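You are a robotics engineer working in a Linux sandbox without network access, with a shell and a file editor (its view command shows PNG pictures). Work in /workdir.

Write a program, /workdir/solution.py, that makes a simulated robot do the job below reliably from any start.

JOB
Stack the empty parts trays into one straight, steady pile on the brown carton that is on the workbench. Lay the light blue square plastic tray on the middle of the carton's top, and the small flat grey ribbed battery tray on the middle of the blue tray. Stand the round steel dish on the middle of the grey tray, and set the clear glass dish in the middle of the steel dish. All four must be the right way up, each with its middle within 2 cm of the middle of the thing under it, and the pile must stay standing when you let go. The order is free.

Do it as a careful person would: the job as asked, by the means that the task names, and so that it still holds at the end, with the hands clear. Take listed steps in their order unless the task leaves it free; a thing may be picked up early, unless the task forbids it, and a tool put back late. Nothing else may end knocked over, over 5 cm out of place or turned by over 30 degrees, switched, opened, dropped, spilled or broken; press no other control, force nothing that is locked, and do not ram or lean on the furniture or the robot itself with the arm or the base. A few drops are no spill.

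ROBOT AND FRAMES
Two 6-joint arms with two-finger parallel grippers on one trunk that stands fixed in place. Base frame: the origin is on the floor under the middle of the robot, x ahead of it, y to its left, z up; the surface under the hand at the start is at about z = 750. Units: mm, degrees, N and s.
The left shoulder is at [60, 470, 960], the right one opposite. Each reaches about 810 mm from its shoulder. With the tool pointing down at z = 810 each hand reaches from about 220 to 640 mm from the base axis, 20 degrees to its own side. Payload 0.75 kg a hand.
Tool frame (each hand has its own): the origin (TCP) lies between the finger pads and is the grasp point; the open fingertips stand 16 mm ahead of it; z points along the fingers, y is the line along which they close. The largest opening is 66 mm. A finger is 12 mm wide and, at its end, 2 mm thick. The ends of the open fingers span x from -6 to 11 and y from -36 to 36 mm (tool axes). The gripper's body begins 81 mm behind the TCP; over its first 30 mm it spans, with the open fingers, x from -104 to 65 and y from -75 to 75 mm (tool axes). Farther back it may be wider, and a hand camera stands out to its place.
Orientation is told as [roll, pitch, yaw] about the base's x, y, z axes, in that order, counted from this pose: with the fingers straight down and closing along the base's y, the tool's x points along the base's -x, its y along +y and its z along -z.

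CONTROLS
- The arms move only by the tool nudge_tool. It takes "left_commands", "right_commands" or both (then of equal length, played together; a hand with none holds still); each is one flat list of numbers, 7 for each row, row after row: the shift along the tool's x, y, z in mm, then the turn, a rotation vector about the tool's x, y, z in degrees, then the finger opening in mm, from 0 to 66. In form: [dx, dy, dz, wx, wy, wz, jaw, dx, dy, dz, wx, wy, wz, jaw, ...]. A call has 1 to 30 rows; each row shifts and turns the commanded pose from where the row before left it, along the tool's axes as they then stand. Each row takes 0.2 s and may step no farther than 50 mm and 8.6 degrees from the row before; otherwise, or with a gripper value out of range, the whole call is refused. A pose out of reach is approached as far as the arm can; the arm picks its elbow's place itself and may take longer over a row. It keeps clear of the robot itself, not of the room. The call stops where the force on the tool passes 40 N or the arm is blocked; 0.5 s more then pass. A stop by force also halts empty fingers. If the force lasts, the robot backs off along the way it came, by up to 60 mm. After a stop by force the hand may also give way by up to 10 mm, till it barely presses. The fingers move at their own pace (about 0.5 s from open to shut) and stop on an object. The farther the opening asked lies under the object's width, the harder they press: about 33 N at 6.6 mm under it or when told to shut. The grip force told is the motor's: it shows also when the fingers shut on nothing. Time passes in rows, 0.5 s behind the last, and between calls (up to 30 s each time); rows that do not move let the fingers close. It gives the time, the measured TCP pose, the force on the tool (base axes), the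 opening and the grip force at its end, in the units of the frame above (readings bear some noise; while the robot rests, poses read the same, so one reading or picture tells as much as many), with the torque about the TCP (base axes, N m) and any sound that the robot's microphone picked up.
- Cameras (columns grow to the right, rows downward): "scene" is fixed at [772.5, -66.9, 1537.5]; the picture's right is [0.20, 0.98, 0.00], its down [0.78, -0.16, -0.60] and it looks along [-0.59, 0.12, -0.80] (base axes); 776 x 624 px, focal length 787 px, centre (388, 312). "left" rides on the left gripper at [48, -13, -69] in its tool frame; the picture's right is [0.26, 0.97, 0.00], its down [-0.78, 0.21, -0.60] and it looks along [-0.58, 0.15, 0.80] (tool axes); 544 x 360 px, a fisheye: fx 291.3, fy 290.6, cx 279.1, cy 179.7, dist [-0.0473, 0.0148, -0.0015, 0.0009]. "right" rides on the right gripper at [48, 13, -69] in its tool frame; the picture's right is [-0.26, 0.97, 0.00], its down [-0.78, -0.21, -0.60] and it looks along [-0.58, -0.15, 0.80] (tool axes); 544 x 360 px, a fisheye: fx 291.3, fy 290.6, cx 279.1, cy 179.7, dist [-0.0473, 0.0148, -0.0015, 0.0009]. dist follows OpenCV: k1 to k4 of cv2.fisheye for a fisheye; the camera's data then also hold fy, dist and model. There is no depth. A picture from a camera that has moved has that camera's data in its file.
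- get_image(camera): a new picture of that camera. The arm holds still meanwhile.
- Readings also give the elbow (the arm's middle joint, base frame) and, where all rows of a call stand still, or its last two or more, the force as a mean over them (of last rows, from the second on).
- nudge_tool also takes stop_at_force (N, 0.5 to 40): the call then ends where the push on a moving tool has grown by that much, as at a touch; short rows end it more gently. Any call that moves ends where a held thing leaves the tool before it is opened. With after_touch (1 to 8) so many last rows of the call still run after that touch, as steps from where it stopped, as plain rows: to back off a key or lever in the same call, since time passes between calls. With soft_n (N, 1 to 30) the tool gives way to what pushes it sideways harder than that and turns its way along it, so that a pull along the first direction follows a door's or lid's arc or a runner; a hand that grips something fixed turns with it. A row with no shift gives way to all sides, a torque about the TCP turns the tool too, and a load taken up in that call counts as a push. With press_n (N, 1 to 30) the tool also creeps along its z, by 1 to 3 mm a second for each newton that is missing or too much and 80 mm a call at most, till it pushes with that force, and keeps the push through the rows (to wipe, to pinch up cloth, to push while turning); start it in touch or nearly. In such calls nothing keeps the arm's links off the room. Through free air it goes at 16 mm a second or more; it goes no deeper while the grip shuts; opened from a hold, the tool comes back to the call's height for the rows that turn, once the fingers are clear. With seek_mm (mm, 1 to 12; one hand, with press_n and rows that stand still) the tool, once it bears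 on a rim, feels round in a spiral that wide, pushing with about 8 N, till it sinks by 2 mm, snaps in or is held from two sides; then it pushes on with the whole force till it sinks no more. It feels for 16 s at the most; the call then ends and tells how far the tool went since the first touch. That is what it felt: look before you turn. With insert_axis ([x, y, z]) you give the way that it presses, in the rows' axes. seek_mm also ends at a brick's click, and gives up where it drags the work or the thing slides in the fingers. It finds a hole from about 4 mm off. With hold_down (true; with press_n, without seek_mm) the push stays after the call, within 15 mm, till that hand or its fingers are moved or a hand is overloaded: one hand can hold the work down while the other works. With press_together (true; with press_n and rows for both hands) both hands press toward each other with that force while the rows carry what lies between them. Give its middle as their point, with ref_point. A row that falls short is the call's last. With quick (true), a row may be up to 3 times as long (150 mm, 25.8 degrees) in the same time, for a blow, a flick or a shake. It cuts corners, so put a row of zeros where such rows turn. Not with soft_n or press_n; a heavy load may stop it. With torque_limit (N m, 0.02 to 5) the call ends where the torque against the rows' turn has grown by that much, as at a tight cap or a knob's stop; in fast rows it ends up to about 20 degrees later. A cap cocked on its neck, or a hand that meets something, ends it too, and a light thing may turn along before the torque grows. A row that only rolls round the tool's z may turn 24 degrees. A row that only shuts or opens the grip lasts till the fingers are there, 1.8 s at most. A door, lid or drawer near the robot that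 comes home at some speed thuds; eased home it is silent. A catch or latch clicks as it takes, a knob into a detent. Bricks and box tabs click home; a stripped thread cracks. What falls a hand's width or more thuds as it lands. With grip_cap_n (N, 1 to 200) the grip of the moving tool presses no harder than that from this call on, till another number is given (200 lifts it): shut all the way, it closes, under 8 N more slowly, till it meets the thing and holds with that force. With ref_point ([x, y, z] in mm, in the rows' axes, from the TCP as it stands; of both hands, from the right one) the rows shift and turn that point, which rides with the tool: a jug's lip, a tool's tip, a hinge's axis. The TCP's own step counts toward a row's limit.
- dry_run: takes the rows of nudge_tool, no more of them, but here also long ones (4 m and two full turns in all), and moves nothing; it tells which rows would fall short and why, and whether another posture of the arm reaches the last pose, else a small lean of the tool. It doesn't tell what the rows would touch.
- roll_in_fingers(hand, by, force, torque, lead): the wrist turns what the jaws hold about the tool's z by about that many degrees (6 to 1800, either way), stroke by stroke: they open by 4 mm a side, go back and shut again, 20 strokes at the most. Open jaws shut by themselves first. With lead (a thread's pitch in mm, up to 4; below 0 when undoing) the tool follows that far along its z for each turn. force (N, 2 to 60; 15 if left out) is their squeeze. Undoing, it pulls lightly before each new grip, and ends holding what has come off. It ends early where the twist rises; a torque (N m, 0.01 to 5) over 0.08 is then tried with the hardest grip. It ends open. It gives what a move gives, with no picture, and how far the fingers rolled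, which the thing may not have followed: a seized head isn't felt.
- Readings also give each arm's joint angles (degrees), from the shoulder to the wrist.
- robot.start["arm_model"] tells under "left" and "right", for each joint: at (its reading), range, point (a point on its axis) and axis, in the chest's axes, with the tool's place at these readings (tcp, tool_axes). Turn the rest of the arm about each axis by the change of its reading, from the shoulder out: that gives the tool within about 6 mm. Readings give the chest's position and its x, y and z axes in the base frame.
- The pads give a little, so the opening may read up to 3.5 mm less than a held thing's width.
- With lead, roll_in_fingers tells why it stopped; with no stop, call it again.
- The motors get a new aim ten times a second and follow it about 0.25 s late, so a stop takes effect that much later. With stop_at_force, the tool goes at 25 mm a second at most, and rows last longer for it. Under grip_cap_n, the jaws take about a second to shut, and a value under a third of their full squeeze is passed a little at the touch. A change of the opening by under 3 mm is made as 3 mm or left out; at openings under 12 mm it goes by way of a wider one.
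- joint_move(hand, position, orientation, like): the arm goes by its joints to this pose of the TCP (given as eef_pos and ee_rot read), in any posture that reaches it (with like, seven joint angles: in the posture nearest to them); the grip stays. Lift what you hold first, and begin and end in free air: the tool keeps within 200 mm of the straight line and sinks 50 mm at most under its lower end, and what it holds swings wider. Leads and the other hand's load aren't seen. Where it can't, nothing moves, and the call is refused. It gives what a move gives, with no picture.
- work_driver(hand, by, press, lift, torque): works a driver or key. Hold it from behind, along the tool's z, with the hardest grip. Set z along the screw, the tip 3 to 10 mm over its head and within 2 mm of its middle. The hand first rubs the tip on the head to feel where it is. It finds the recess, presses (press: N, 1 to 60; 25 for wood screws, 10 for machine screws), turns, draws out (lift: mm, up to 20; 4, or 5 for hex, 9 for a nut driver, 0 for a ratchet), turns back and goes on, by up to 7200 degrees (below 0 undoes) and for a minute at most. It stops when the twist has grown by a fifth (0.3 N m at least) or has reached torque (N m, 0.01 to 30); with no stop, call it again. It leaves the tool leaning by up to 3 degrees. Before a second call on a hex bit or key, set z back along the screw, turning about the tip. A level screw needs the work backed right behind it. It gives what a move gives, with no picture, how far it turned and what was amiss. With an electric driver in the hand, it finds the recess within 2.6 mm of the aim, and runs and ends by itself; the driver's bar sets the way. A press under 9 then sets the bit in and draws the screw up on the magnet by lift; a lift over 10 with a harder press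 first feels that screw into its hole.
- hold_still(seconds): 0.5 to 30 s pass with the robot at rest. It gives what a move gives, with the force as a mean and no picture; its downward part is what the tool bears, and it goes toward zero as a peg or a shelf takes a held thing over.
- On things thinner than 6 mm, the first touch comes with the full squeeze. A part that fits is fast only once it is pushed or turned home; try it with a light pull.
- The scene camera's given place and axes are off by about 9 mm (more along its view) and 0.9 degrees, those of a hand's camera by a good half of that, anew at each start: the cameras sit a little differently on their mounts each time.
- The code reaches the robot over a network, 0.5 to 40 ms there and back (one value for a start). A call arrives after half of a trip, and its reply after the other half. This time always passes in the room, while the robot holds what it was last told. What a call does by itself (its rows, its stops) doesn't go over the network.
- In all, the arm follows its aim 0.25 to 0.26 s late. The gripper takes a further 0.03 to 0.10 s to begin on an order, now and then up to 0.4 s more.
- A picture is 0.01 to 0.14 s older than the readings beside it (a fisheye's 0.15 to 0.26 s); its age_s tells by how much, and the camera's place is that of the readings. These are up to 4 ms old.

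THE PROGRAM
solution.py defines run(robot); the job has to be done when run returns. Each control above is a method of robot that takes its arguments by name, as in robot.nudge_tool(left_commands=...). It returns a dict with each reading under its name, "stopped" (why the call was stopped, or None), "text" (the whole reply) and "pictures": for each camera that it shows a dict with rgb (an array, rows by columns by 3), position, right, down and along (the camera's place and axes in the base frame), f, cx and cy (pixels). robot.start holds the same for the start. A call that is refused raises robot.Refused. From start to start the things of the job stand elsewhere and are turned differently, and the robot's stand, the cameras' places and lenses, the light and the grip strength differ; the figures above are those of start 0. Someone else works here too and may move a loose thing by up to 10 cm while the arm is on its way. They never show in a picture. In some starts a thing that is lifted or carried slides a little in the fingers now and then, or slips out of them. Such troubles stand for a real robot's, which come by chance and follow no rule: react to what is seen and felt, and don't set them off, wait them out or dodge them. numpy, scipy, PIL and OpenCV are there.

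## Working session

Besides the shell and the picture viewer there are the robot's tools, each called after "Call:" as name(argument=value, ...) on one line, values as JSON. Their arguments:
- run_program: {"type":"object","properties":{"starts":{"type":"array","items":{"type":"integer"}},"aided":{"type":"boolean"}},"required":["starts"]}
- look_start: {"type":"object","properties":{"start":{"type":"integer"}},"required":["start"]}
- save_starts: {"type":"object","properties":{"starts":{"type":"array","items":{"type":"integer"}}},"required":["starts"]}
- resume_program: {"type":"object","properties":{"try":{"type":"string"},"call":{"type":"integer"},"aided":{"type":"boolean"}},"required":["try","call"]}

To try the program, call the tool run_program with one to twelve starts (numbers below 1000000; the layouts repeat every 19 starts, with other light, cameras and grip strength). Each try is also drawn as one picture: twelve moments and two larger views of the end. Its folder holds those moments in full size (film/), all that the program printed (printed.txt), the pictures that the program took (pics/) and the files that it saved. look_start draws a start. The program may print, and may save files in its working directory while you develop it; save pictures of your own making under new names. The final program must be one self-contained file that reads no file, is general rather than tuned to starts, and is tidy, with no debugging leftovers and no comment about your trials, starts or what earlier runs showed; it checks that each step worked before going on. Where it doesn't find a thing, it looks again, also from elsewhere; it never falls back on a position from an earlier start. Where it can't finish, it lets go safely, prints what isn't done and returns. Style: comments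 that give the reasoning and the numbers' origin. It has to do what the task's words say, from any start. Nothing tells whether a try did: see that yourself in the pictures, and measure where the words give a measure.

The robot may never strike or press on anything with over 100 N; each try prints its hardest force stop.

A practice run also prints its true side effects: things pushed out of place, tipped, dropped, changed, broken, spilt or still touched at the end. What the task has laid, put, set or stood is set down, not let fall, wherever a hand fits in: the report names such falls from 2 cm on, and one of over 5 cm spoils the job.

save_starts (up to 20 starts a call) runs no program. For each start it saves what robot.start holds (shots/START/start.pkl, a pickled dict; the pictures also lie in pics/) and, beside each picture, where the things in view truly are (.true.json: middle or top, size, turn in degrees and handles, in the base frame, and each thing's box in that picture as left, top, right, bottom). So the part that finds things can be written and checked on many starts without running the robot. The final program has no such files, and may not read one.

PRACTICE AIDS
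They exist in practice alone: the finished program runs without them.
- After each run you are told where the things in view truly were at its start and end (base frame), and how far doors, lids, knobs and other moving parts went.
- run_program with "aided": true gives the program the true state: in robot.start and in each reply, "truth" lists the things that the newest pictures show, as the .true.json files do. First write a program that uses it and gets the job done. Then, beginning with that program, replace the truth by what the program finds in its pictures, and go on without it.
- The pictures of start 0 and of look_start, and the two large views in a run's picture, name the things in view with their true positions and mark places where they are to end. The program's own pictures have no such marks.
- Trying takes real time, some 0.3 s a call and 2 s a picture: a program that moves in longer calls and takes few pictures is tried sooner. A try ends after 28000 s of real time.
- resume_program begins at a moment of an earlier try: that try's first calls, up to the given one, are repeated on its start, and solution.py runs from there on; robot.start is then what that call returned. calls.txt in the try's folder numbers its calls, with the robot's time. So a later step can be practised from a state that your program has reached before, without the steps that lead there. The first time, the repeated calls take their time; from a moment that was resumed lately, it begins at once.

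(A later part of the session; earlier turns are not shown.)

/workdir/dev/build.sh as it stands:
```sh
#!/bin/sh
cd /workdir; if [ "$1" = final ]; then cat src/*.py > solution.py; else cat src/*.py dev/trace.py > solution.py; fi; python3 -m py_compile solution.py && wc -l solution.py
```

```bash
cd /workdir && sed -n 480,900p solution.py
```

```text
            belief = believe(level(*pose.p[:2], z, pose.yaw), (12, 12, 8, tilt, tilt, 6))
            rest = view.without(*(pose(body) for body in load))
            found = fit(rest, lambda eye: thing.edges(eye, piled), thing.blur, belief, pose, reaches)
            pose = found.pose
        return found

    def plausible(found):
        rest = view.without(*(found.pose(body) for body in load))
        return found.seen > 0.4 and found.pose.tilt < 12 and (piled or has_its_colour(rest, thing, found.pose))

    fits = list(filter(plausible, (attempt(pose, reach) for pose in guesses for reach in (8, 20))))
    if fits:
        # The best one may have caught on a neighbouring edge, so fit again from beside, before and behind it.
        best = max(fits, key=quality).pose
        best = level(*best.p, best.yaw)
        ray = 0.06 * (best.p - view.camera.p)
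        again = best, *around(best, 7), best.moved(ray), best.moved(-ray)
        fits += filter(plausible, (attempt(pose, 10) for pose in again))
    return [found for found in fits if found.score > 0.35]


def is_bare(view, centre, radius):
    """Whether nothing but wood shows in that circle on the bench, shadows aside."""
    points = np.vstack([circle(r, 0, n=int(r * 2))[:, :3] for r in np.arange(3, radius, 3)]) + centre
    seen = view.tints_at(points)
    if len(seen) < 0.8 * len(points):
        return False
    odd = (np.abs(seen[:, 1:] - view.wood[1:]) > [0.22, 0.1]).any(1) | (seen[:, 0] < np.median(seen[:, 0]) - 0.45)
    return odd.mean() < 0.01


# ---------------------------------------------------------------------------------------------------------------------
# An arm

# Corners of one finger in the tool frame with the jaws shut, as measured in the hand camera's picture, and of the
# gripper's body and camera as the robot's description gives them.
TIP_NEAR, TIP_FAR, TIP_BACK = (8.5, 0, 15.3), (-1.4, 0, 15.3), (8.5, 1.7, 15.3)
BACK_EDGE, FAR_EDGE = (14.3, 14.8, -14), (-15.4, 3.9, -24)
FINGER_WEDGE = [TIP_NEAR, TIP_FAR, TIP_BACK, BACK_EDGE, FAR_EDGE, (18, 25, -34), (16, 2, -34), (-28, 6, -60)]
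FINGER_ROOT = [(x, y, z) for x, z in ((22, -31), (29, -40), (28, -56), (0, -60)) for y in (1, 14, 27)]
HAND_BODY = ([(x, y, -81) for x in (-35, 35) for y in (-75, -40, 0, 40, 75)]
             + [(x, y, -81) for x in (-104, 65) for y in (-30, 30)] + [(48, 0, -60), (40, 0, -140)])

# Shoulder to wrist with the elbow still bent by 40 degrees. On a straighter arm the joints' friction alone reads as
# the 40 N that stop a move.
REACH = 578


def on_finger(points, opening, side):
    return (np.array(points, float) + [0, opening / 2, 0]) * [1, side, 1]


class Arm:
    """Keeps three things apart: the commanded pose, the joints as they are read (q), and the tool as it truly is."""

    JOINTS = [0, 1, 3, 4, 5, 6]     # of the seven that are told, the third never moves
    # Aim minus reading at which each joint comes to rest after a move to smaller, and to larger, angles: friction,
    # and at the shoulder the arm's weight. These are measured means; each arm refines them as it moves.
    LAG = np.array([[-0.2, -1.8, -0.4, 0.05, -0.35, -0.3], [0.1, 0.65, 0.5, 0.35, 0.2, 0.1]])

    def __init__(self, robot, side):
        self.robot, self.side = robot, side
        self.sign = 1 if side == 'left' else -1
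        model = robot.start['arm_model'][side]
        chest = Pose(np.transpose(robot.start['chest axes']), robot.start['chest position'])
        self.home = np.array(model['at'])[self.JOINTS]
        self.points = chest(np.array(model['point'])[self.JOINTS])
        self.axes = np.array(model['axis'])[self.JOINTS] @ chest.R.T
        self.axes /= np.linalg.norm(self.axes, axis=1, keepdims=True)
        self.home_tool = chest @ Pose(Rotation.from_matrix(np.transpose(model['tool_axes'])).as_matrix(), model['tcp'])
        self.shoulder = self.points[1]
        self.links = np.linalg.norm(np.diff([*self.points[[1, 2, 4]], self.home_tool.p], axis=0), axis=1)
        self.lag = self.LAG.copy()
        # True minus read angles: some degrees, most of it in the wrist, yet only about 6 mm at the fingertips.
        self.bias = np.zeros(6)
        J = self.forward(self.home)[1]
        self.bias_cov = np.linalg.inv(np.diag(np.array([1.5, 1.5, 1.5, 3, 2, 3.5]) ** -2) + J[:3].T @ J[:3] / 6 ** 2)
        self.read(robot.start)
        self.command = self.forward(self.q)[0]
        self.jaw = 66
        self.mount = self.find_mount(robot.start['pictures'][side])
        self.wood = np.zeros(3)
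        self.wood = self.view(robot.start['pictures'][side]).bench_tint()

    def forward(self, q):
        """The tool's pose at these joint angles, and its Jacobian."""
        so_far, points, axes = Pose(np.eye(3), np.zeros(3)), [], []
        for point, axis, angle in zip(self.points, self.axes, q - self.home):
            points.append(so_far(point))
            axes.append(so_far.R @ axis)
            R = turn(axis * angle)
            so_far = so_far @ Pose(R, point - R @ point)
        tool = so_far @ self.home_tool
        return tool, np.hstack([np.radians(np.cross(axes, tool.p - points)), axes]).T

    def inverse(self, pose, q):
        """The joint angles for the pose, in the posture of q."""
        for _ in range(40):
            tool, J = self.forward(q)
            error = pose.minus(tool)
            if np.abs(error).max() < 0.01:
                break
            step = np.linalg.solve(J.T @ J + 0.01 * np.eye(6), J.T @ error)
            q = q + step * min(1, 15 / np.abs(step).max())
        return q

    def wrist(self, tool):
        """The wrist's centre as seen from the shoulder."""
        return tool.p - self.links[2] * tool.R[:, 2] - self.shoulder

    def azimuth(self, point):
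        return np.degrees(np.arctan2(*(point - self.shoulder)[1::-1]))

    def posture(self, tool):
        """Distance from shoulder to wrist, and the forearm's roll, the wrist's bend and the hand's spin."""
        wrist = self.wrist(tool)
        distance = np.linalg.norm(wrist)
        upper, fore, _ = self.links
        droop = np.arccos(np.clip((fore ** 2 + distance ** 2 - upper ** 2) / (2 * fore * distance), -1, 1))
        forearm = Rotation.from_euler('ZY', [np.arctan2(wrist[1], wrist[0]), droop - np.arcsin(wrist[2] / distance)])
        hand = Rotation.from_matrix(tool.R[:, ::-1] * [1, 1, -1])
        return (distance, *(forearm.inv() * hand).as_euler('XYX', degrees=True))

    def within_reach(self, tool):
        wrist = self.wrist(tool)
        return tool.moved(wrist * min(0, (REACH + 10) / np.linalg.norm(wrist) - 1))

    def read(self, reply):
        # The angles are told to a tenth of a degree, a millimetre at the tool, so they are refined from its pose.
        R = Rotation.from_euler('xyz', reply[self.side + '_ee_rot'], degrees=True).as_matrix() @ DOWN
        joints = np.array(reply[self.side + '_joint angles'])[self.JOINTS]
        self.q = self.inverse(Pose(R, reply[self.side + '_eef_pos']), joints)
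        self.opening = reply[self.side + '_width']

    @property
    def tool(self):
        return self.forward(self.q + self.bias)[0]

    def send(self, pose, jaw=None, speed=120, rest=1):
        """Takes the commanded pose straight to pose, in rows of 0.2 s and at most 6 degrees, then rests some rows."""
        self.jaw = self.jaw if jaw is None else jaw
        shift, spin = pose.p - self.command.p, turn_of(self.command.R.T @ pose.R)
        n = int(max(1, np.ceil(np.linalg.norm(shift) / (0.2 * speed)), np.ceil(np.linalg.norm(spin) / 6)))
        rows = [[*(self.command.R @ turn(spin * i / n)).T @ shift / n, *spin / n, self.jaw] for i in range(n)]
        rows += [[0] * 6 + [self.jaw]] * rest
        for i in range(0, len(rows), 30):
            flat = [float(v) for row in rows[i:i + 30] for v in row]
            reply = self.robot.nudge_tool(**{self.side + '_commands': flat})
            self.read(reply)
            if reply['stopped']:
                self.command = self.forward(self.q)[0]
                raise Trouble(f"the {self.side} arm's move ended early ({reply['stopped']})")
        self.command = pose

    def move(self, pose, jaw=None, speed=120, within=None, touching=False):
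        """Brings the true tool to pose, correcting up to four times if it has to come within some mm of it.

        Each joint is aimed beyond its goal by its lag for the way it has to go. If it fell short, its aim is moved
        on by what is missing; if it is nearly there (about 0.5 mm at the tool), it is left alone. A move that may
        end in a touch says nothing about the lag, and its push is kept.
        """
        pose = self.within_reach(pose)
        goal = self.inverse(pose, self.q + self.bias) - self.bias
        aim, joints, way = self.inverse(self.command, self.q), np.arange(6), np.full(6, -1)
        for _ in range(5 if within else 1):
            start, error, before = self.q, goal - self.q, way
            way = (error > 0).astype(int)
            fresh = np.where(way == before, aim + error, goal + self.lag[way, joints])
            aim = np.where(np.abs(error) > [0.04, 0.05, 0.08, 0.15, 0.15, 0.3], fresh, aim)
            self.send(self.forward(aim)[0], jaw, speed)
            if not touching:
                # Only joints that really ran are learnt from. The bounds keep an unforeseen touch from being
                # taken for friction, and the aim from winding up against it.
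                lag = np.clip(aim - self.q, self.LAG[way, joints] - 0.9, self.LAG[way, joints] + 0.9)
                self.lag[way, joints] += 0.5 * (lag - self.lag[way, joints]) * (np.abs(self.q - start) > 0.8)
                aim = self.q + np.clip(aim - self.q, self.LAG[0] - 1.3, self.LAG[1] + 1.3)
                self.command = self.forward(aim)[0]
            if within and np.linalg.norm(self.tool.p - pose.p) < within:
                break

    def set_jaw(self, jaw):
        """Waits a second, since the fingers may begin 0.5 s late and need 0.5 s."""
        self.send(self.command, jaw, rest=4)

    def relax(self):
        """Takes the spring load out of the joints by commanding the very pose that they have."""
        self.send(self.forward(self.q)[0], speed=40)

    def view(self, picture):
        tool = self.tool
        fingers = [tool(on_finger(part, self.opening, s)) for part in (FINGER_WEDGE, FINGER_ROOT) for s in (1, -1)]
        return View(picture, tool @ self.mount, self.wood).without(*fingers)

    def look(self):
        return self.view(self.robot.get_image(camera=self.side)['pictures'][self.side])

    def find_mount(self, picture):
        """The camera's true pose in the tool frame, from where the open fingers show in its picture.

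        The told place is off by about 5 mm along each axis, so the fits begin out to three times that.
        """
        lines = (TIP_BACK, BACK_EDGE), (TIP_NEAR, TIP_FAR), (TIP_FAR, FAR_EDGE)
        edges = np.vstack([segment(*on_finger(line, self.opening, s), step=1.5) for line in lines for s in (1, -1)])
        told = self.tool.inv() @ camera_of(picture)
        view, belief = View(picture, told), believe(level(0, 0, 0), (9, 9, 9, 0.4, 0.4, 0.4))
        fits = [fit(view, lambda eye: edges, 0.3, belief, level(*start), (24, 12, 6, 3, 2))
                for start in itertools.product((-15, -5, 5, 15), repeat=3)]
        return max(fits, key=lambda found: found.score).pose.inv() @ told

    def learn_level(self, view, found, z, yaw=None):
        """Corrects the bias by a thing that is known to stand level at height z (and turned by yaw, if given).

        This is a Kalman step; a measurement that is far off is trusted less. Returns the thing's corrected pose.
        """
        tool, J = self.forward(self.q + self.bias)
        n = 3 if yaw is None else 4
        H = np.vstack([J[2] + np.radians(np.cross(J[3:].T, found.pose.p - tool.p))[:, 2], J[3:]])[:n]
        error = level(*found.pose.p[:2], z, found.pose.yaw if yaw is None else yaw).minus(found.pose)[2:2 + n]
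        cov = self.bias_cov + 0.15 ** 2 * np.eye(6)     # the bias drifts with posture and load
        noise = (np.linalg.inv(found.weight)[2:, 2:] + np.diag([1.5, 0.5, 0.5, 1.5]) ** 2)[:n, :n]
        noise *= max(1, error @ np.linalg.solve(H @ cov @ H.T + noise, error) / 12)
        gain = cov @ H.T @ np.linalg.inv(H @ cov @ H.T + noise)
        self.bias = self.bias + gain @ error
        self.bias_cov = cov - gain @ H @ cov
        view.camera = self.tool @ self.mount
        pose = self.tool @ tool.inv() @ found.pose
        return level(*pose.p[:2], z, pose.yaw)


# ---------------------------------------------------------------------------------------------------------------------
# Choosing arm and grasp. Costs are scaled so that each term is 1 where it begins to matter; inf is impossible.

LEANS = (5, 14, 22, 29, 35, 41, 47)         # of the hand along the wall: it reaches farther, but grips less deeply
PLATFORM_FRONT, PLATFORM_TOP = 185, 850     # x and z of the plate on which the arms stand

Plan = namedtuple('Plan', 'cost arm grasp way_out goal')
NO_PLAN = Plan(np.inf, None, None, None, None)


def grasp_pose(thing, arm, lean, wall):
    """The tool's pose in the thing's frame, and the direction up the wall in which the fingers come and go."""
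    grip, side = thing.grip, level(0, 0, 0, wall)
    roll = turn([arm.sign * grip.slope, 0, 0])
    R = roll @ turn([0, -lean, 0]) @ DOWN
    # The middle of the part of the pads that bears goes on the wall, their lowest corner to the height of the tips.
    p = [-grip.back, -arm.sign * grip.walls[wall], 0] - R @ [3.5, 0, 15.3 - grip.depth / 2]
    p[2] = grip.tip - min((R @ TIP_NEAR)[2], (R @ TIP_FAR)[2])
    return side @ Pose(R, p), side.R @ roll[:, 2]


def wrist_is_free(roll, bend, spin):
    """Well inside the joints' ranges, and not so straight that the forearm would have to whirl round."""
    return abs(roll) < 100 and bend > 18 and abs(spin) < 150


def strain(arm, tool):
    distance, roll, bend, spin = arm.posture(tool)
    if distance > REACH or not wrist_is_free(roll, bend, spin):
        return np.inf
    return (max(0, distance - 500) / 55) ** 2 + (max(0, 40 - bend) / 15) ** 2 + (roll / 80) ** 2 + (spin / 110) ** 2


def crowding(tool, opening, obstacles):
    """The cost of the hand coming nearer than 25 mm to the platform, the bench or another thing."""
    points = tool(np.vstack([HAND_BODY, *(on_finger(FINGER_WEDGE + FINGER_ROOT, opening, s) for s in (1, -1))]))
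    gaps = [np.maximum(points[:, 0] - PLATFORM_FRONT, points[:, 2] - PLATFORM_TOP),
            points[:len(HAND_BODY), 2] - BENCH - 10]
    gap = np.concatenate(gaps + [thing.gap(pose, points) for thing, pose in obstacles]).min()
    return np.inf if gap < 3 else (max(0, 25 - gap) / 10) ** 2


def grasp_cost(arm, thing, pose, grasp, where):
    """The cost of having the thing in this grasp at pose, and 50 mm over it. What lies under it is no obstacle."""
    cost = strain(arm, pose @ grasp)
    if cost == np.inf:
        return cost
    beside = [(other, at) for other, at in where.items() if other is not thing and at.beside(pose) > 40]
    return (cost + strain(arm, (pose @ grasp).raised(50))) / 2 + crowding(pose @ grasp, thing.grip.opening, beside)


def easy_way(arm, first, last):
    """Whether the straight way between two tool poses keeps the wrist bent and its joints in range."""
    height = max(first.p[2], last.p[2]) + 40
    first, last = (tool.raised(height - tool.p[2]) for tool in (first, last))
    way = last.minus(first)
    return all(wrist_is_free(*arm.posture(first.moved(part * way))[1:]) for part in (0.2, 0.4, 0.6, 0.8))


def distaste(arm, grasp, failed):
    """A grasp like one that has failed costs more, so that the same mishap is not repeated for ever."""
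    return sum(0.7 for plan in failed if plan.arm is arm and np.linalg.norm(plan.grasp.minus(grasp)[3:]) < 25)


def best_plan(arms, thing, start, goals, where, failed=()):
    """The cheapest way to take the thing from start to one of the goals; arms and goals each come with a cost."""
    plans = []
    for (arm, handicap), lean in itertools.product(arms.items(), LEANS):
        picks = [(grasp_cost(arm, thing, start, grasp, where) + distaste(arm, grasp, failed), grasp, way_out)
                 for grasp, way_out in (grasp_pose(thing, arm, lean, wall) for wall in thing.grip.walls)]
        plans += [Plan(cost + grasp_cost(arm, thing, goal, grasp, where) + extra + handicap + (lean / 28) ** 2,
                       arm, grasp, way_out, goal)
                  for cost, grasp, way_out in sorted(picks, key=lambda pick: pick[0])[:3] if cost < np.inf
                  for goal, extra in goals]
    for plan in sorted(plans, key=lambda plan: plan.cost):
        if plan.cost < np.inf and easy_way(plan.arm, start @ plan.grasp, plan.goal @ plan.grasp):
            return plan
    return NO_PLAN


def seats(thing, under):
    """The poses in which the thing sits on the middle of the one under it, which has the pose given."""
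    # The grey tray, 84 mm long, fits into the blue one (96 x 82 mm inside) only lengthwise.
    yaws = (under.yaw + 90, under.yaw - 90) if thing is GREY else under.yaw + np.arange(0, 360, 15)
    return [level(*under.p[:2], under.p[2] + thing.under.seat, yaw) for yaw in yaws]


def look_pose(arm, point, distance, swing):
    """The steepest tool pose in reach that has the point at that distance from the camera, clear of the fingers."""
    for lean in (10, 20, 30, 40):
        R = turn([0, 0, arm.azimuth(point) + swing * arm.sign]) @ turn([0, -lean, 0]) @ DOWN
        tool = Pose(R, point - R @ (arm.mount.p + distance * np.array([-0.4, 0.1 * arm.sign, 0.91])))
        if np.linalg.norm(arm.wrist(tool)) < REACH - 15:
            break
    return tool


# ---------------------------------------------------------------------------------------------------------------------
# The job

TRIES = 10                  # for each layer: room for several mishaps, a search, and a detour over a free spot
ON_PILE = BENCH + 45        # higher than the reel, lower than the carton
PINCH = level(3.5, 0, 12)   # where the pads bear, in the tool frame; a held thing slides and turns about this


class Hold:
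    """A thing in the fingers. taken (as it was gripped or last slid) and pose (as last seen) are in the tool frame."""

    def __init__(self, arm, thing, origin, taken, way_out):
        self.arm, self.thing, self.origin, self.way_out = arm, thing, origin, way_out
        self.taken = self.pose = taken
        self.score = 0.7
        self.view = None


class Job:
    def __init__(self, robot):
        self.robot = robot
        self.arms = [Arm(robot, side) for side in ('left', 'right')]
        self.either = dict.fromkeys(self.arms, 0)
        self.where = {}             # thing -> pose where it was last seen or left
        self.pile = [CARTON]        # the layers that are in place
        self.handled = set()        # these may have been left, or have fallen, on the pile
        self.lost = set()           # these have to be searched for
        self.failed = []            # plans for the present layer that have not worked out
        self.in_vain = []           # places at which the hand has reached for the present layer without getting it
        self.scene_shift = None     # how far the scene camera is off from the hands' cameras
        self.held = None
        self.tries = dict.fromkeys(ORDER, 0)

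    # Moving about.

    def skyline(self):
        """The highest top on the bench; at least that of the blue tray on its reel, seen or not."""
        return max([BENCH + REEL.height + BLUE.height] + [pose.p[2] + thing.height for thing, pose in self.where.items()
                                                          if not (self.held and thing is self.held.thing)])

    def travel(self, arm, pose, jaw=None):
        """Up, across and down, 30 mm over everything: the arm may sag by 10 mm and what it holds may droop."""
        hang = arm.tool.p[2] - self.held.thing.body(arm.tool @ self.held.pose)[:, 2].min() if self.held else 20
        height = max(self.skyline() + hang + 30, min(arm.tool.p[2], pose.p[2]))
        speed = 110 if self.held else 200
        if arm.tool.beside(pose) > 25 or np.abs(pose.minus(arm.tool)[3:]).max() > 15:
            if arm.tool.p[2] < height - 5:
                arm.move(arm.tool.raised(height - arm.tool.p[2]), speed=80, within=8)
            if pose.p[2] < height - 5:
                arm.move(pose.raised(height - pose.p[2]), jaw, speed)
                speed = 80
        arm.move(pose, jaw, speed)

    def park(self, arm):
        """To its own side, out of the way of the other arm and of the scene camera.

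        A camera that stands beside the bench looks right across that place, so on its side the arm swings outward.
        """
        pose = Pose(DOWN, [310, 400 * arm.sign, 960])
        x, y, _ = self.robot.start['pictures']['scene']['position']
        if arm.shoulder[0] < x < 700 and y * arm.sign > 450:
            pose = Pose(turn([0, 0, 50 * arm.sign]) @ DOWN, [190, 640 * arm.sign, 980])
        if arm.tool.beside(pose) > 30 and not (self.held and self.held.arm is arm):
            self.travel(arm, pose, 66)

    def look_at(self, arm, point, distance, swing=0):
        self.park(next(other for other in self.arms if other is not arm))
        self.travel(arm, look_pose(arm, np.array(point, float), distance, swing), 66)
        return arm.look()

    def arm_near(self, y):
        return self.arms[int(y < 0)]

    # Finding things.

    def scene(self):
        picture = self.robot.get_image(camera='scene')['pictures']['scene']
        view = View(picture, camera_of(picture).moved((0, 0, 0) if self.scene_shift is None else self.scene_shift))
        view.wood = view.bench_tint()
        return view

    def sightings(self, view, thing):
        """(fit, height of its support) for everything in the picture that may be this thing, best first."""
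        places = [(BENCH, WORKSPACE, False)]
        if thing is BLUE:
            places.append((BENCH + REEL.height, WORKSPACE, False))
        if thing in self.handled:
            for layer in self.pile:
                at = self.where[layer].p
                region = at[:2] + np.outer([-1, 1], [layer.radius] * 2)
                places.append((at[2] + layer.seat, region, layer is not CARTON))
        # The pile hides part of the carton, but its blue tray is easy to spot and tells where the carton is.
        load = [self.where[CARTON].inv() @ self.where[layer] for layer in self.pile[1:] if thing is CARTON]
        bodies = [layer.body(pose) for layer, pose in zip(self.pile[1:], load)]
        found, last = [], self.where.get(thing)
```

```bash
cd /workdir && sed -n 900,1377p solution.py
```

```text
        found, last = [], self.where.get(thing)
        for z, region, piled in places:
            guesses = list(likely_poses(view, thing, z, region))
            if last and abs(last.p[2] - z) < 4:
                # Near its last place, also allow for the camera being 15 mm higher or lower than it is thought.
                near = last.p[:2] + [[-60, -60], [60, 60]]
                guesses += [last] + [at for off in (-15, 0, 15) for at in likely_poses(view, thing, z + off, near, 2)]
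            if load:
                guesses += [pose @ load[0].inv() for pose in likely_poses(view, BLUE, z + CARTON.height)]
            found += [(candidate, z) for candidate in search(view, thing, z, guesses, piled, bodies)]
        # What the hand has twice reached for in vain may be something else that only looks like the thing.
        found = [pair for pair in found if thing in self.pile
                 or sum(pair[0].pose.beside(place) < 40 for place in self.in_vain) < 2]
        return sorted(found, key=lambda pair: 0.004 * abs(pair[0].pose.p[2] - pair[1]) - quality(pair[0]))

    def note(self, thing, pose):
        """Keeps the pose; of the yaws that look alike it takes the one nearest to the yaw so far."""
        before = self.where.get(thing, pose)
        turned = before.yaw - pose.yaw
        pose = pose @ level(0, 0, 0, wrap(turned) - (0 if thing.round else wrap(turned, 180)))
        if thing is CARTON:
            self.shift_pile(pose @ before.inv())
        if thing is BLUE and thing not in self.handled and pose.p[2] > BENCH + 30:
            self.where[REEL] = level(*pose.p[:2], BENCH)
        self.where[thing] = pose

    def shift_pile(self, shift, lowest=0):
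        self.where.update({layer: shift @ self.where[layer] for layer in self.pile[lowest:] if layer in self.where})

    def survey(self, view, thing):
        """Notes roughly where the thing is; False unless the picture leaves little doubt."""
        for found, z in self.sightings(view, thing)[:1]:
            self.note(thing, level(*found.pose.p[:2], z, found.pose.yaw))
            return found.score > 0.58
        return False

    def search_views(self):
        """The scene camera with both arms out of its way, then the hands' cameras over the bench, middle first."""
        for arm in self.arms:
            self.park(arm)
        yield self.scene()
        for ys in ((0, 150, 300), (-150, -300), (450,), (-450,)):
            for x, y in itertools.product((320, 480), ys):
                yield self.look_at(self.arm_near(y), (x, y, BENCH), 320)

    def find(self, thing):
        """Searches till a likely place is borne out from close by. From afar, a weak score is worth a look."""
        checked = []
        for i, view in enumerate(self.search_views()):
            for found, z in self.sightings(view, thing):
                if found.score > (0.5 if i else 0.35) and all(found.pose.beside(other) > 40 for other in checked):
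                    checked.append(found.pose)
                    self.note(thing, level(*found.pose.p[:2], z, found.pose.yaw))
                    if self.inspect(self.arm_near(found.pose.p[1]), thing):
                        return True
        self.lost.add(thing)
        self.in_vain = []           # since it is nowhere else, those places deserve another try
        return False

    def settle(self, arm, view, thing, found, z, yaw=None):
        """Notes the thing's pose from a close view. What is known to stand level also corrects the arm's readings."""
        if z > ON_PILE:         # it may lie askew there
            self.note(thing, found.pose if found.pose.tilt > 3 else level(*found.pose.p, found.pose.yaw))
        elif thing is GLASS:    # its rim is too faint to learn from
            self.note(thing, level(*found.pose.p[:2], z))
        else:
            self.note(thing, arm.learn_level(view, found, z, yaw))

    def inspect(self, arm, thing, swing=0):
        """Measures the thing with the hand's camera from close by; returns that view, or None if it is not there.

        If it does not show, the hand looks once more from farther off and from another side. If it shows far from
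        the middle of the picture, or the camera turns out to be tilted, it is looked at afresh.
        """
        missed = False
        self.lost.add(thing)
        for looks in range(1, 6):
            before = self.where[thing]
            top = before.p + [0, 0, thing.height]
            view = self.look_at(arm, top, 150 + 1.25 * thing.radius + 80 * missed, swing + 25 * missed)
            # On the bench there are loops of cord and the like to rule out, and a bright steel rim is plain anywhere.
            # The carton and the pile's other layers are partly hidden or have less contrast.
            sure = [(found, z) for found, z in self.sightings(view, thing) if found.score > (
                0.65 if thing is STEEL or (thing is not CARTON and z < ON_PILE) else 0.48 if missed else 0.6)]
            if not sure and missed:
                return None
            missed = not sure
            if missed:
                continue
            found, z = sure[0]
            # Of a thing that has stayed in place, the yaw is known too, and shows how the hand is truly turned.
            turned = wrap(before.yaw - found.pose.yaw, 180)
            untouched = not thing.round and abs(turned) < 10 and found.pose.beside(before) < 45
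            self.settle(arm, view, thing, found, z, found.pose.yaw + turned if untouched else None)
            step = (self.where[thing].p - before.p) * [1, 1, 0]
            if self.scene_shift is None and thing is CARTON and np.linalg.norm(step) < 50:
                self.scene_shift = step
                for other in set(self.where) - {thing} - self.handled:
                    self.where[other] = self.where[other].moved(step)
            if np.linalg.norm(step) < 45 and (found.pose.tilt < 3 or looks > 1):
                self.lost.remove(thing)
                return view
        return None

    def inspect_pile(self, arm):
        """Measures every layer that shows. Unless the top one sits well from one of two sides, it is to be redone."""
        askew = [thing for thing in ORDER[len(self.pile):] if thing in self.where and self.where[thing].p[2] > ON_PILE]
        layers = self.pile + askew
        for swing in (0, -25):
            view = self.inspect(arm, CARTON, swing) or self.find(CARTON) and self.inspect(arm, CARTON, swing)
            if not view:
                raise Trouble('the pile cannot be checked, as the carton is not seen')
            for i, layer in enumerate(self.pile[1:], 1):
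                rest = view.without(*(upper.body(self.where[upper]) for upper in layers[i + 1:]))
                pose, tilt = self.where[layer], 4 if layer is GLASS else 0.9
                found = track(rest, layer, believe(pose, (4, 4, 2, tilt, tilt, 3)), True, around(pose, 6))
                # Of a covered grey tray only the corners show, which is too little to go by.
                top, plain = layer is layers[-1], found.score > 0.6 and found.seen > 0.35 and layer is not GREY
                if self.sits_well(layer, found) if top else plain:
                    self.shift_pile(level(*found.pose.p[:2], pose.p[2], found.pose.yaw) @ pose.inv(), i)
                    if top:
                        return
            if askew or self.pile == [CARTON]:
                return
        top = self.pile.pop()
        raise Trouble(f'the {top} does not sit well on the {top.under}')

    def sits_well(self, thing, found):
        """Within half of the 20 mm allowed, at its height, and level; the glass may lean a little in the steel's flare.

        Since each new grip is a risk too, 16 mm will do from the third try on.
        """
        under = self.where[thing.under]
        slack = 1 if self.tries[thing] < 3 else 1.6
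        off, high = found.pose.beside(under), found.pose.p[2] - under.p[2] - thing.under.seat
        return (found.score > 0.45 and off < 10 * slack and abs(high) < 5 * slack
                and found.pose.tilt < (8 if thing is GLASS else 4.5) * slack)

    # Planning.

    def seat_goals(self, thing):
        """The thing's seats with their costs. The blue tray's yaw fixes that of the grey one, so it also bears the
        cost of bringing that; and it had best lie square with the carton, as every sixth seat does."""
        goals = seats(thing, self.where[thing.under])
        if thing is not BLUE or GREY not in self.where:
            return [(goal, 0) for goal in goals]
        onward = [best_plan(self.either, GREY, self.where[GREY], [(seat, 0) for seat in seats(GREY, goal)], self.where)
                  for goal in goals[:12]]   # the other twelve look the same
        return [(goal, min(onward[i % 12].cost, 9) + 1.5 * (i % 6 > 0)) for i, goal in enumerate(goals)]

    def free_spots(self, thing, near):
        """Places on the bench with room for the thing and a finger, nearest first."""
        view = self.scene()
        spots = [np.array([x, y, BENCH]) for x in range(250, 560, 20) for y in range(-400, 401, 20)]
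        taken = []
        for spot in sorted(spots, key=lambda spot: np.linalg.norm(spot[:2] - near)):
            if (all(np.linalg.norm(spot - other) > 50 for other in taken)
                    and all(other.gap(at.raised(BENCH - at.p[2]), [spot])[0] > thing.radius + 25
                            for other, at in self.where.items() if other is not thing)
                    and is_bare(view, spot, thing.radius + 15)):
                taken.append(spot)
                yield spot

    def plan(self, thing, arms):
        """Straight to the pile, unless that takes both a stretched arm and a steep lean (together a cost of 6.5).

        Then it may be better to go by way of a free spot in front of the robot, where either arm can take over.
        """
        start, goals = self.where[thing], self.seat_goals(thing)
        direct = best_plan(arms, thing, start, goals, self.where, self.failed)
        if direct.cost - min(extra for _, extra in goals) < 6.5:
            return direct
        stops = []
        for spot in itertools.islice(self.free_spots(thing, (330, 0)), 4):
            for yaw in range(0, 180, 180 if thing.round else 30):
                onward = best_plan(self.either, thing, level(*spot, yaw), goals, self.where).cost
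                if onward < direct.cost - 2:
                    stops += [(level(*spot, yaw + more), onward) for more in range(0, 360, 30 if thing.round else 180)]
        detour = best_plan(arms, thing, start, stops, self.where, self.failed)
        return detour if detour.cost < direct.cost + 2 else direct

    # Taking and holding.

    def pick(self, plan, thing):
        """Steers the fingertips by sight to 5 mm over the wall, goes down astride it, pinches it and lifts."""
        arm, grip = plan.arm, thing.grip
        piled = self.where[thing].p[2] > ON_PILE

        def above(gap):
            pose = self.where[thing]
            return (pose @ plan.grasp).moved(pose.R @ plan.way_out * (grip.depth + gap))

        self.travel(arm, above(18), grip.opening)
        for gap in (18, 5, 5, 5):
            if gap < 18:
                arm.move(above(gap), speed=40, within=1.5)
            view, pose = arm.look(), self.where[thing]
            tilt = 0.5 if thing is GLASS else 1.5
            found = track(view, thing, believe(pose, (7, 7, 3, tilt, tilt, 3)), piled, around(pose, 8))
            if found.score < thing.sure or spread(found.weight) > 3 or found.pose.beside(pose) > 22:
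                raise Trouble(f'the {thing} is no longer under the hand')
            self.settle(arm, view, thing, found, pose.p[2])
            if gap == 5 and arm.tool.beside(above(gap)) < 3:
                break
        # The aim lies 1.5 mm deep, because friction lets the arm stop short by about that much.
        goal = above(-grip.depth - 1.5)
        arm.move(goal, speed=30, touching=True)
        if arm.tool.p[2] > goal.p[2] + 4 + grip.depth / 3:
            raise Trouble(f'the fingers did not get down beside the wall of the {thing}')
        arm.set_jaw(grip.shut)
        self.handled.add(thing)
        # The jaws centre the thing between them, but how deep they have it is as it came out.
        taken = plan.grasp.inv()
        taken.p[2] = (arm.tool.inv() @ self.where[thing]).p[2]
        self.held = Hold(arm, thing, self.where[thing], taken, plan.grasp.R.T @ plan.way_out)
        # The steel is too thin to be told from nothing for certain; there the picture after the lift decides alone.
        if not grip.width[0] < arm.opening < grip.width[1] and thing is not STEEL:
            self.let_go(self.held.origin.p[2])
            raise Trouble(f'the fingers shut to {arm.opening:.1f} mm, which is not the {thing}')
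        arm.move(arm.tool.raised(22), speed=40, within=8)
        self.confirm_hold()

    def check_hold(self):
        """Measures how the thing sits in the fingers now, and keeps the view; False if it is not seen there.

        It is taken to sit as it was gripped unless the picture clearly fits better if it has slid, which it can do
        along the pads (x and z) and about the line of closing (y). A poor fit may come from its moving just then,
        so the hand waits and looks again, and is content with less each time.
        """
        held = self.held
        for least in (held.score - 0.15, 0.55, 0.45):
            view, tool = held.arm.look(), held.arm.tool
            pinch, taken = tool @ PINCH, tool @ held.taken
            firm = track(view, held.thing, believe(taken, (2.5, 0.7, 1.5, 2, 1.5, 1), pinch), True)
            slides = [pinch @ level(0, 0, 0).moved((x, 0, z, 0, angle, 0)) @ PINCH.inv() @ held.taken
                      for x, z, angle in itertools.product((-6, 0, 6), (0, 5), (-12, 0, 12))]
            slid = track(view, held.thing, believe(taken, (5, 1, 4, 4, 6, 2), pinch), True,
                         slides if firm.score < held.score - 0.08 else [firm.pose])
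            found = slid if slid.score > firm.score + 0.06 else firm
            if found.score > least:
                held.pose, held.score = tool.inv() @ found.pose, max(found.score, 0.7)
                held.taken = held.pose if found is slid else held.taken
                held.view = view
                return True
            held.arm.set_jaw(held.thing.grip.shut)
        return False

    def confirm_hold(self):
        if not self.check_hold():
            raise Trouble(f'the {self.held.thing} is not seen in the fingers')

    def over(self, goal, height):
        """The tool's pose that has the held thing level at that height over its goal."""
        return goal.raised(height) @ self.held.pose.inv()

    def choose_goal(self, goals):
        """The goal that is most comfortable with the present grasp, and whether it is in reach (else the first)."""
        arm, thing = self.held.arm, self.held.thing
        costs = [grasp_cost(arm, thing, goal, self.held.pose.inv(), self.where) + extra
                 if easy_way(arm, arm.tool, self.over(goal, 0)) else np.inf for goal, extra in goals]
        return goals[np.argmin(costs)][0], min(costs) < np.inf

    # Setting down.

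    def marks(self):
        """The layers by which the pile is sighted, each with the last view less whatever covers that layer."""
        held = self.held
        for mark in {BLUE: [CARTON], GLASS: [BLUE, STEEL]}.get(held.thing, [BLUE, CARTON]):
            covers = [layer.body(self.where[layer]) for layer in self.pile[self.pile.index(mark) + 1:]]
            if mark is not STEEL:   # that is seen through the glass
                covers.append(held.thing.body(held.arm.tool @ held.pose))
            yield mark, held.view.without(*covers)

    def sight_pile(self, weight):
        """Corrects the pile's place by a new picture; returns the new weight, or None if the picture disagrees.

        The pictures on the way down add up, since one alone may show the pile's edges in only one direction.
        Between them the readings drift by about a millimetre.
        """
        self.confirm_hold()
        fixed = False
        for mark, view in self.marks():
            if mark is CARTON and fixed:
                break
            before = self.where[mark]
            belief = Belief(before, loosened(weight, (1.2, 1.2, 1, 0.3, 0.3, 0.5)))
            found = track(view, mark, belief, True, around(before, 7))
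            if found.seen > 0.08 and found.score > mark.sure:
                self.shift_pile(level(*found.pose.p[:2], before.p[2], found.pose.yaw) @ before.inv())
                weight, fixed = found.weight, spread(found.weight) < 2
            elif found.seen > 0.08 and not fixed:
                return None
        return weight

    def vantage(self, goal, poor):
        """A tool pose 50 mm over the goal, but so far aside that the held thing leaves the pile's edges in view.

        It keeps away from the poor poses, from which the pile did not show: there the hand's shadow may lie on it.
        """
        arm, thing = self.held.arm, self.held.thing
        mark = CARTON if thing is BLUE else BLUE
        blind = self.held.view.without(thing.body(self.held.view.camera @ arm.mount.inv() @ self.held.pose))

        def shown(pile):
            """The share of the edges in view that runs in the direction in which there are fewest."""
            along = mark.top[blind.free(blind.project(pile(mark.top[:, :3]))), 3:5]
            return np.linalg.eigvalsh(along.T @ along)[0] / len(mark.top)

        def worth(offset):
            """Half a side in each direction is enough, even if the pile is 10 mm off; then near and easy is best."""
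            tool = self.over(goal.moved(offset), 50)
            blind.camera = tool @ arm.mount
            least = min(shown(pile) for pile in around(self.where[mark], 10))
            return (min(least, 0.12) - np.linalg.norm(offset) / 2000 - min(strain(arm, tool), 20) / 200
                    - 0.05 * sum(tool.beside(other) < 45 for other in poor))

        offsets = [(r * np.cos(a), r * np.sin(a), 0) for r in (0, 25, 50, 75) for a in np.radians(range(0, 360, 30))
                   if goal.p[0] + r * np.cos(a) - thing.radius > PLATFORM_FRONT + 15]
        return self.over(goal.moved(max(offsets, key=worth, default=(0, 0, 0))), 50)

    def line_up(self, seat, weight, confirmed):
        """Brings the held thing to 6 mm over the rim below it; False if a picture on the way shows the pile elsewhere.

        seat is in the carton's frame. Once the pile has twice been sighted in the same place (confirmed), a poor
        picture from close over it is put down to the hand's shadow.
        """
        arm, thing = self.held.arm, self.held.thing
        rim = thing.under.height - thing.under.seat
        for gap in (25, 6, 6, 6, 6):
            close = gap == 6
            arm.move(self.over(self.where[CARTON] @ seat, rim + gap), speed=40 if close else 60,
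                     within=1.5 if close else 4)
            sighted = self.sight_pile(weight)
            if sighted is None and not confirmed:
                return False
            weight = weight if sighted is None else sighted
            # What has to go in between walls has 6 mm of room at the least; a third of that is used.
            error = (arm.tool @ self.held.pose).minus(self.where[CARTON] @ seat)
            if close and np.hypot(*error[:2]) < (2 if rim else 3) and np.abs(error[3:]).max() < 3:
                break
        return True

    def lower(self, goal):
        """Lowers the held thing till it stands; returns how far above the goal it has come to rest.

        The force reading is too coarse to feel that, but the arm stays behind its aim. The arm is soft (0.7 N a
        millimetre), so even the deepest aim presses with only some newtons.
        """
        arm = self.held.arm
        for depth in (3, 6, 9):
            aim = self.over(goal, -depth)
            arm.move(aim, speed=30, touching=True)
            if arm.tool.p[2] > aim.p[2] + 2.5:
                break
        self.check_hold()
        return (arm.tool @ self.held.pose).p[2] - goal.p[2]

    def let_go(self, z):
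        """Opens just enough, and draws the fingers out along the wall; between the ribs there is the least room."""
        arm, thing, way_out = self.held.arm, self.held.thing, self.held.way_out
        pose = arm.tool @ self.held.pose
        self.where[thing], self.held = level(*pose.p[:2], z, pose.yaw), None
        arm.relax()
        arm.set_jaw(arm.opening + 6 if thing is GREY else thing.grip.opening - 4)
        arm.move(arm.tool.moved(arm.tool.R @ way_out * (thing.grip.depth + 20)), speed=40)

    def stack(self, goal):
        """Sets the held thing on the pile, which may have been moved since it was last seen."""
        arm, thing = self.held.arm, self.held.thing
        seat, last_seen, poor = self.where[CARTON].inv() @ goal, None, []
        for _ in range(5):
            before = self.where[CARTON]
            self.travel(arm, self.vantage(before @ seat, poor))
            weight = self.sight_pile(believe(before, (7, 7, 2, 1, 1, 2)).weight)
            if weight is None or spread(weight) > 4 or self.where[CARTON].beside(before) > 22:
                # It is not there: go back the way that the thing came, so that the scene camera can see the pile.
                poor.append(arm.tool)
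                self.note(CARTON, before)
                self.travel(arm, self.over(self.held.origin, self.skyline() + 50 - self.held.origin.p[2]))
                if not self.survey(self.scene(), CARTON):
                    self.note(CARTON, before)
                    raise Trouble('the pile is not seen')
                goal, in_reach = self.choose_goal(self.seat_goals(thing))
                if not in_reach:
                    raise Trouble(f'the pile is out of reach as the {thing} is held')
                seat = self.where[CARTON].inv() @ goal
                continue
            confirmed, last_seen = last_seen and self.where[CARTON].beside(last_seen) < 4, self.where[CARTON]
            if self.line_up(seat, weight, confirmed):
                # Heights are seen to about 3 mm. A grey tray caught on the blue one's wall is only 5.5 mm too high.
                goal = self.where[CARTON] @ seat
                if -6 < self.lower(goal) < (4 if thing is GREY else 6.5):
                    self.let_go(goal.p[2])
                    self.pile.append(thing)
                    return
        raise Trouble(f'the {thing} does not go down onto its seat')

    def set_aside(self, goal):
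        """Sets the held thing down at goal, or on the bench if the support that was there has gone."""
        self.travel(self.held.arm, self.over(goal, 20))
        self.check_hold()
        if self.lower(goal) < -6:
            goal = level(*goal.p[:2], BENCH, goal.yaw)
            self.lower(goal)
        self.let_go(goal.p[2])

    def free_hand(self):
        """What a hand still holds goes back where it came from, or to a free spot if the pile stands there."""
        if not self.held:
            return
        thing, origin = self.held.thing, self.held.origin
        if self.held.arm.opening < thing.grip.width[0]:     # it has slipped out
            self.held = None
            self.lost.add(thing)
            return
        goals = [(origin, 100)]     # so costly that any free spot in reach comes first
        if CARTON.gap(self.where[CARTON], thing.body(origin)).min() < 5:
            goals += [(level(*spot, yaw), 0) for spot in itertools.islice(self.free_spots(thing, origin.p[:2]), 6)
                      for yaw in range(0, 360, 30)]
        self.set_aside(self.choose_goal(goals)[0])

    # The whole.

    def add(self, thing):
        """One try at the next layer, from whatever state the last one has left."""
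        self.tries[thing] += 1
        self.free_hand()
        for missing in [other for other in ORDER if other in self.lost]:
            if not self.find(missing) and missing in (CARTON, thing):
                raise Trouble(f'the {missing} is nowhere to be seen')
        # The arm that carries has to see both the pile and the thing itself, since each arm has its own errors. If
        # the close look speaks clearly for the other arm, that takes over, once.
        arm = self.plan(thing, self.either).arm or self.arm_near(self.where[thing].p[1])
        for loyalty in (1.5, np.inf):
            self.inspect_pile(arm)
            if not self.inspect(arm, thing):
                raise Trouble(f'the {thing} is not where it was last seen')
            plan = self.plan(thing, {other: 0 if other is arm else loyalty for other in self.arms})
            if plan.arm is None:
                raise Trouble(f'neither arm can take the {thing} to the pile')
            if plan.arm is arm:
                break
            arm = plan.arm
        self.failed.append(plan)    # till it has worked
        self.in_vain.append(self.where[thing])
        self.pick(plan, thing)
        self.in_vain = []
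        if plan.goal.p[2] < ON_PILE:
            self.set_aside(plan.goal)
        else:
            self.stack(plan.goal)
            self.inspect_pile(arm)
        self.failed = []

    def attempt(self, step, *arguments):
        try:
            step(*arguments)
        except (Trouble, self.robot.Refused) as trouble:
            print(f'Trouble: {trouble}.')

    def run(self):
        for arm in self.arms:
            self.attempt(self.park, arm)
        view = self.scene()
        self.lost = {thing for thing in ORDER if not self.survey(view, thing)}
        while len(self.pile) < len(ORDER) and self.tries[ORDER[len(self.pile)]] < TRIES:
            self.attempt(self.add, ORDER[len(self.pile)])
        for _ in range(3):          # nothing is held by now, unless the last try has failed
            self.attempt(self.free_hand)
        for arm in self.arms:
            self.attempt(self.park, arm)
        for thing in ORDER[1:]:
            if thing not in self.pile or self.where[thing].beside(self.where[thing.under]) > 20:
                print(f'Not done: the {thing} is not on the middle of the {thing.under}.')


def run(robot):
    Job(robot).run()
```

```bash
cd /workdir && sh dev/build.sh && cat dev/trace.py | head -120 && cat dev/sum.py && cat dev/lg.sh && cat dev/ed.py
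```

```text
1470 solution.py


# ---- development trace ----
import pickle, time, traceback
RELEASE = False
np.set_printoptions(precision=1, suppress=True, linewidth=200)
_LOG = open('log.txt', 'w'); _S = {'truth': None, 't': 0, 'n': 0, 'k': -1, 'job': None, 'views': []}
_NAME = {BLUE: 'board holder', GREY: 'battery tray', STEEL: 'steel parts dish', GLASS: 'glass dish', CARTON: 'sensor board carton'}
def _log(*a): print('%5.0f #%d' % (_S['t'], _S['n']), *a, file=_LOG, flush=True)
def _true(thing):
    for t in _S['truth'] or []:
        if t['name'] == _NAME.get(thing): return t
def _vs(thing, pose):
    t = _true(thing)
    if not t: return 'at %s y%.0f t%.1f' % (pose.p, pose.yaw, pose.tilt)
    return 'err %s yaw %.0f tilt %.1f/%d' % (pose([0, 0, thing.height / 2]) - t['centre'], 0 if thing.round else wrap(pose.yaw - t['yaw'], 180), pose.tilt, t['tilt'])
class _Spy:
    def __init__(s, r): s.r = r; s.start = r.start; s.Refused = r.Refused
    def __getattr__(s, k):
        f = getattr(s.r, k)
        def g(**kw):
            o = f(**kw); _S['n'] += 1; _S['k'] += k == 'get_image'
            _S['truth'] = o.get('truth', _S['truth']); _S['t'] = o.get('t', _S['t'])
            if k == 'nudge_tool':
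                _S['reply'] = o
                if o['stopped']: _log('STOPPED', o['stopped'])
                side = 'left' if 'left_commands' in kw else 'right'
                if np.linalg.norm(o[side + '_ft_force']) > 33: _log('   force', o[side + '_ft_force'])
            return o
        return g
def _wrap(cls, name, before=None, after=None):
    f = getattr(cls, name)
    def g(self, *a, **k):
        if before: before(self, *a, **k)
        o = f(self, *a, **k)
        if after: after(self, o, *a, **k)
        return o
    setattr(cls, name, g)
_track = track
def track(view, thing, belief, piled=False, starts=()):
    o = _track(view, thing, belief, piled, starts); expected = belief.pose
    job = _S['job']; role = 'hold' if job.held and job.held.thing is thing else 'track'
    _log('  ', role + ('*' if len(starts) > 9 else '+' if role == 'hold' and starts else ''), thing, '%.2f %.2f s%.0f' % (o.score, o.seen, o.surprise), o.pose.minus(expected), _vs(thing, o.pose), 'sp%.1f' % np.sqrt(np.linalg.eigvalsh(np.linalg.inv(o.weight)[:2, :2]).max()))
    _S['views'].append((_S['n'], thing.name, (view.camera.R, view.camera.p), (expected.R, expected.p), (o.pose.R, o.pose.p), np.packbits(view.hidden), (piled, view.wood, role), belief.weight, _true(thing), _S['k']))
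    return o
def _sight(self, o, view, thing):
    _log('   sight', thing, ' | '.join('%.2f %.2f z%d %s' % (f.score, f.seen, z, _vs(thing, f.pose)) for f, z in o[:1] + [x for x in o if x[0].pose.beside(o[0][0].pose) > 8][:1]))
    _S['views'].append((_S['n'], thing.name, (view.camera.R, view.camera.p), None, None, np.packbits(view.hidden), view.wood, None, _true(thing), _S['k']))
_wrap(Job, 'sightings', after=_sight)
def _plan(self, p, thing, *a):
    if p.arm is None: return _log('PLAN', thing, 'NONE')
    a, b = p.arm.posture(self.where[thing] @ p.grasp), p.arm.posture(p.goal @ p.grasp)
    _log('PLAN', thing, p.arm.side, '%.1f' % p.cost, 'lean %.0f' % np.degrees(np.arctan2(abs(p.grasp.R[2, 0]), abs(p.grasp.R[2, 2]))), np.round(a), np.round(b), 'goal', p.goal.p, '%.0f' % p.goal.yaw)
_wrap(Job, 'plan', after=_plan)
_wrap(Job, 'vantage', after=lambda self, o, goal, poor: _log('vantage', (o @ self.held.pose).p - goal.p))
for _n in ('pick', 'line_up', 'lower', 'let_go', 'inspect_pile', 'find', 'set_aside'):
    _wrap(Job, _n, before=(lambda n: lambda self, *a: _log(n))(_n))
def _state(self, o, *a):
    out = []
    for th in self.pile:
        t = _true(th)
        if t: out.append('%s %s t%d' % (th.name[:5], np.array(t['centre']) - [0, 0, th.height / 2], t['tilt']))
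    _log('PILE', *out)
_wrap(Job, 'inspect_pile', after=_state)
_wrap(Arm, 'set_jaw', after=lambda self, o, jaw: _log('   jaw', jaw, self.opening, _S['reply'][self.side + '_finger_force'], 'bias', self.bias))
def _moved(self, o, pose, jaw=None, speed=120, within=None, touching=False):
    e = self.tool.minus(pose)
    if touching or (within and np.linalg.norm(e[:3]) > 2) or np.linalg.norm(e[:3]) > 9: _log('   move', 'touch' if touching else '', e)
_wrap(Arm, 'move', after=_moved)
def _sent(self, o, *a, **k):
    if _S.get('release'):
        self.robot.get_image(camera=self.side); t = _true(_S['release'][0])
        _log('   release', self.tool.minus(_S['release'][1]), 'w', self.opening, t and (t['centre'], t['tilt']), _S['reply'][self.side + '_ft_force'])
if RELEASE:
    _wrap(Arm, 'send', after=_sent)
    _wrap(Job, 'let_go', before=lambda self, z: _S.update(release=(self.held.thing, self.held.arm.tool)) or _sent(self.held.arm, 0), after=lambda *a: _S.update(release=None))
_print = print
def print(*a, **k):
    if 'file' not in k: _log('PRINT', *a)
    _print(*a, **k)
def run(robot):
    t0 = time.process_time()
    try: _S['job'] = Job(_Spy(robot)); _S['job'].run()
    except Exception: _log(traceback.format_exc()); raise
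    finally: _log('cpu %.0f' % (time.process_time() - t0)); pickle.dump((_S['views'], {k: {a: b for a, b in v.items() if a != 'rgb'} for k, v in robot.start['pictures'].items()}), open('views.pkl', 'wb'))
_JL = open('joints.txt', 'w'); _send = Arm.send
def _sendlog(self, pose, jaw=None, speed=120, rest=1):
    q0 = self.q.copy(); a0 = self.inverse(self.command, self.q); p0 = self.tool.p
    try: _send(self, pose, jaw, speed, rest)
    finally:
        a = self.inverse(pose, self.q)
        _print(_S['n'], self.side, speed, *np.round(np.r_[q0, a0, a, self.q, self.lag.ravel(), self.tool.p - p0], 2), file=_JL, flush=True)
Arm.send = _sendlog
"""compact summary of runs: python3 dev/sum.py 012 [-v]"""
import sys,glob,re,numpy as np
def vec(s): return np.array([float(x) for x in s.split()])
for d in sorted(glob.glob(f'/workdir/runs/{sys.argv[1]}*'),key=lambda d:int(d.split('start')[-1])):
    L=open(d+'/log.txt').read().split('\n'); print('==',d.split('/')[-1],[l for l in L if l.strip()][-1].strip())
    hold=None;rel=None;n=0;plan='';sc={};pile=''
    for l in L:
        t=l.split(None,2)
        if len(t)<3 or not t[1].startswith('#'):
            if l.strip(): print('   ',l[:200])
            continue
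        c,b=t[1],t[2]
        m=re.match(r'(hold[*+]?|track|sight) (carton|\w+ \w+) ([\d.]+) ([\d.]+).*?(?:err|at) \[(.*?)\](?: yaw (\S+) tilt (\S+))?',b)
        if b.startswith('PLAN'): plan=' '.join(b.split()[1:2]+b.split()[3:7])+(' RELAY' if ' 750. ]' in b or '750.]' in b else '')
        elif b=='pick': n=0;sc={};pick=None
        elif m:
            e=vec(m[5]); sc.setdefault(m[1][:4]+m[2][:2],[]).append(float(m[3]))
            if m[1]=='hold': hold=(e,m[7],c,float(m[3]))
            elif m[1].startswith('hold'):
                if float(m[3])>hold[3]+0.06: print('   ',c,'slid from %.2f'%hold[3],re.sub(' +',' ',b)[:110]); hold=(e,m[7],c)
            elif m[1]=='track' and hold and hold[2]==c: rel=(hold[0]-e)[:2];n+=1; tilt=hold[1]; hold=(*hold[:2],None)
        elif b=='lower' and rel is not None: print('  ',c,plan,'| looks',n,'rel',rel.round(1),'tilt',tilt,'|',' '.join('%s %.2f'%(k,min(v)) for k,v in sc.items())); rel=None
        elif b.startswith(('PRINT','STOPPED','force','set_as')): print('   ',c,b[:150])
        elif b.startswith('PILE'): pile=b
    P=re.findall(r'(\w+) +\[(.*?)\] t(\d+)',pile); p=[vec(x[1]) for x in P]
    print('   END',' '.join('%s %.0f z%.1f t%s'%(P[i][0],np.linalg.norm((p[i]-p[i-1])[:2]),p[i][2],P[i][2]) for i in range(1,len(P))))
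#!/bin/sh
# lg.sh run from to
awk -v a=$2 -v b=$3 '$2 ~ /^#/ {n=substr($2,2)+0; if(n>=a&&n<=b){$1="";print}}' /workdir/runs/$1/log.txt | sed 's/  */ /g; s/\[ /[/g; s/ tray//; s/ dish//; s/yaw 0 //' | cut -c1-135
def sub(f,a,b,n=1):
    s=open(f).read(); assert a in s,(f,a); open(f,'w').write(s.replace(a,b,n))
def between(f,a,b,new):
    s=open(f).read(); i=s.index(a); j=s.index(b,i); open(f,'w').write(s[:i]+new+s[j:])
T='src/20_things.py';V='src/30_vision.py';A='src/40_arm.py';P='src/50_plan.py';J='src/60_job.py';TR='dev/trace.py'
```

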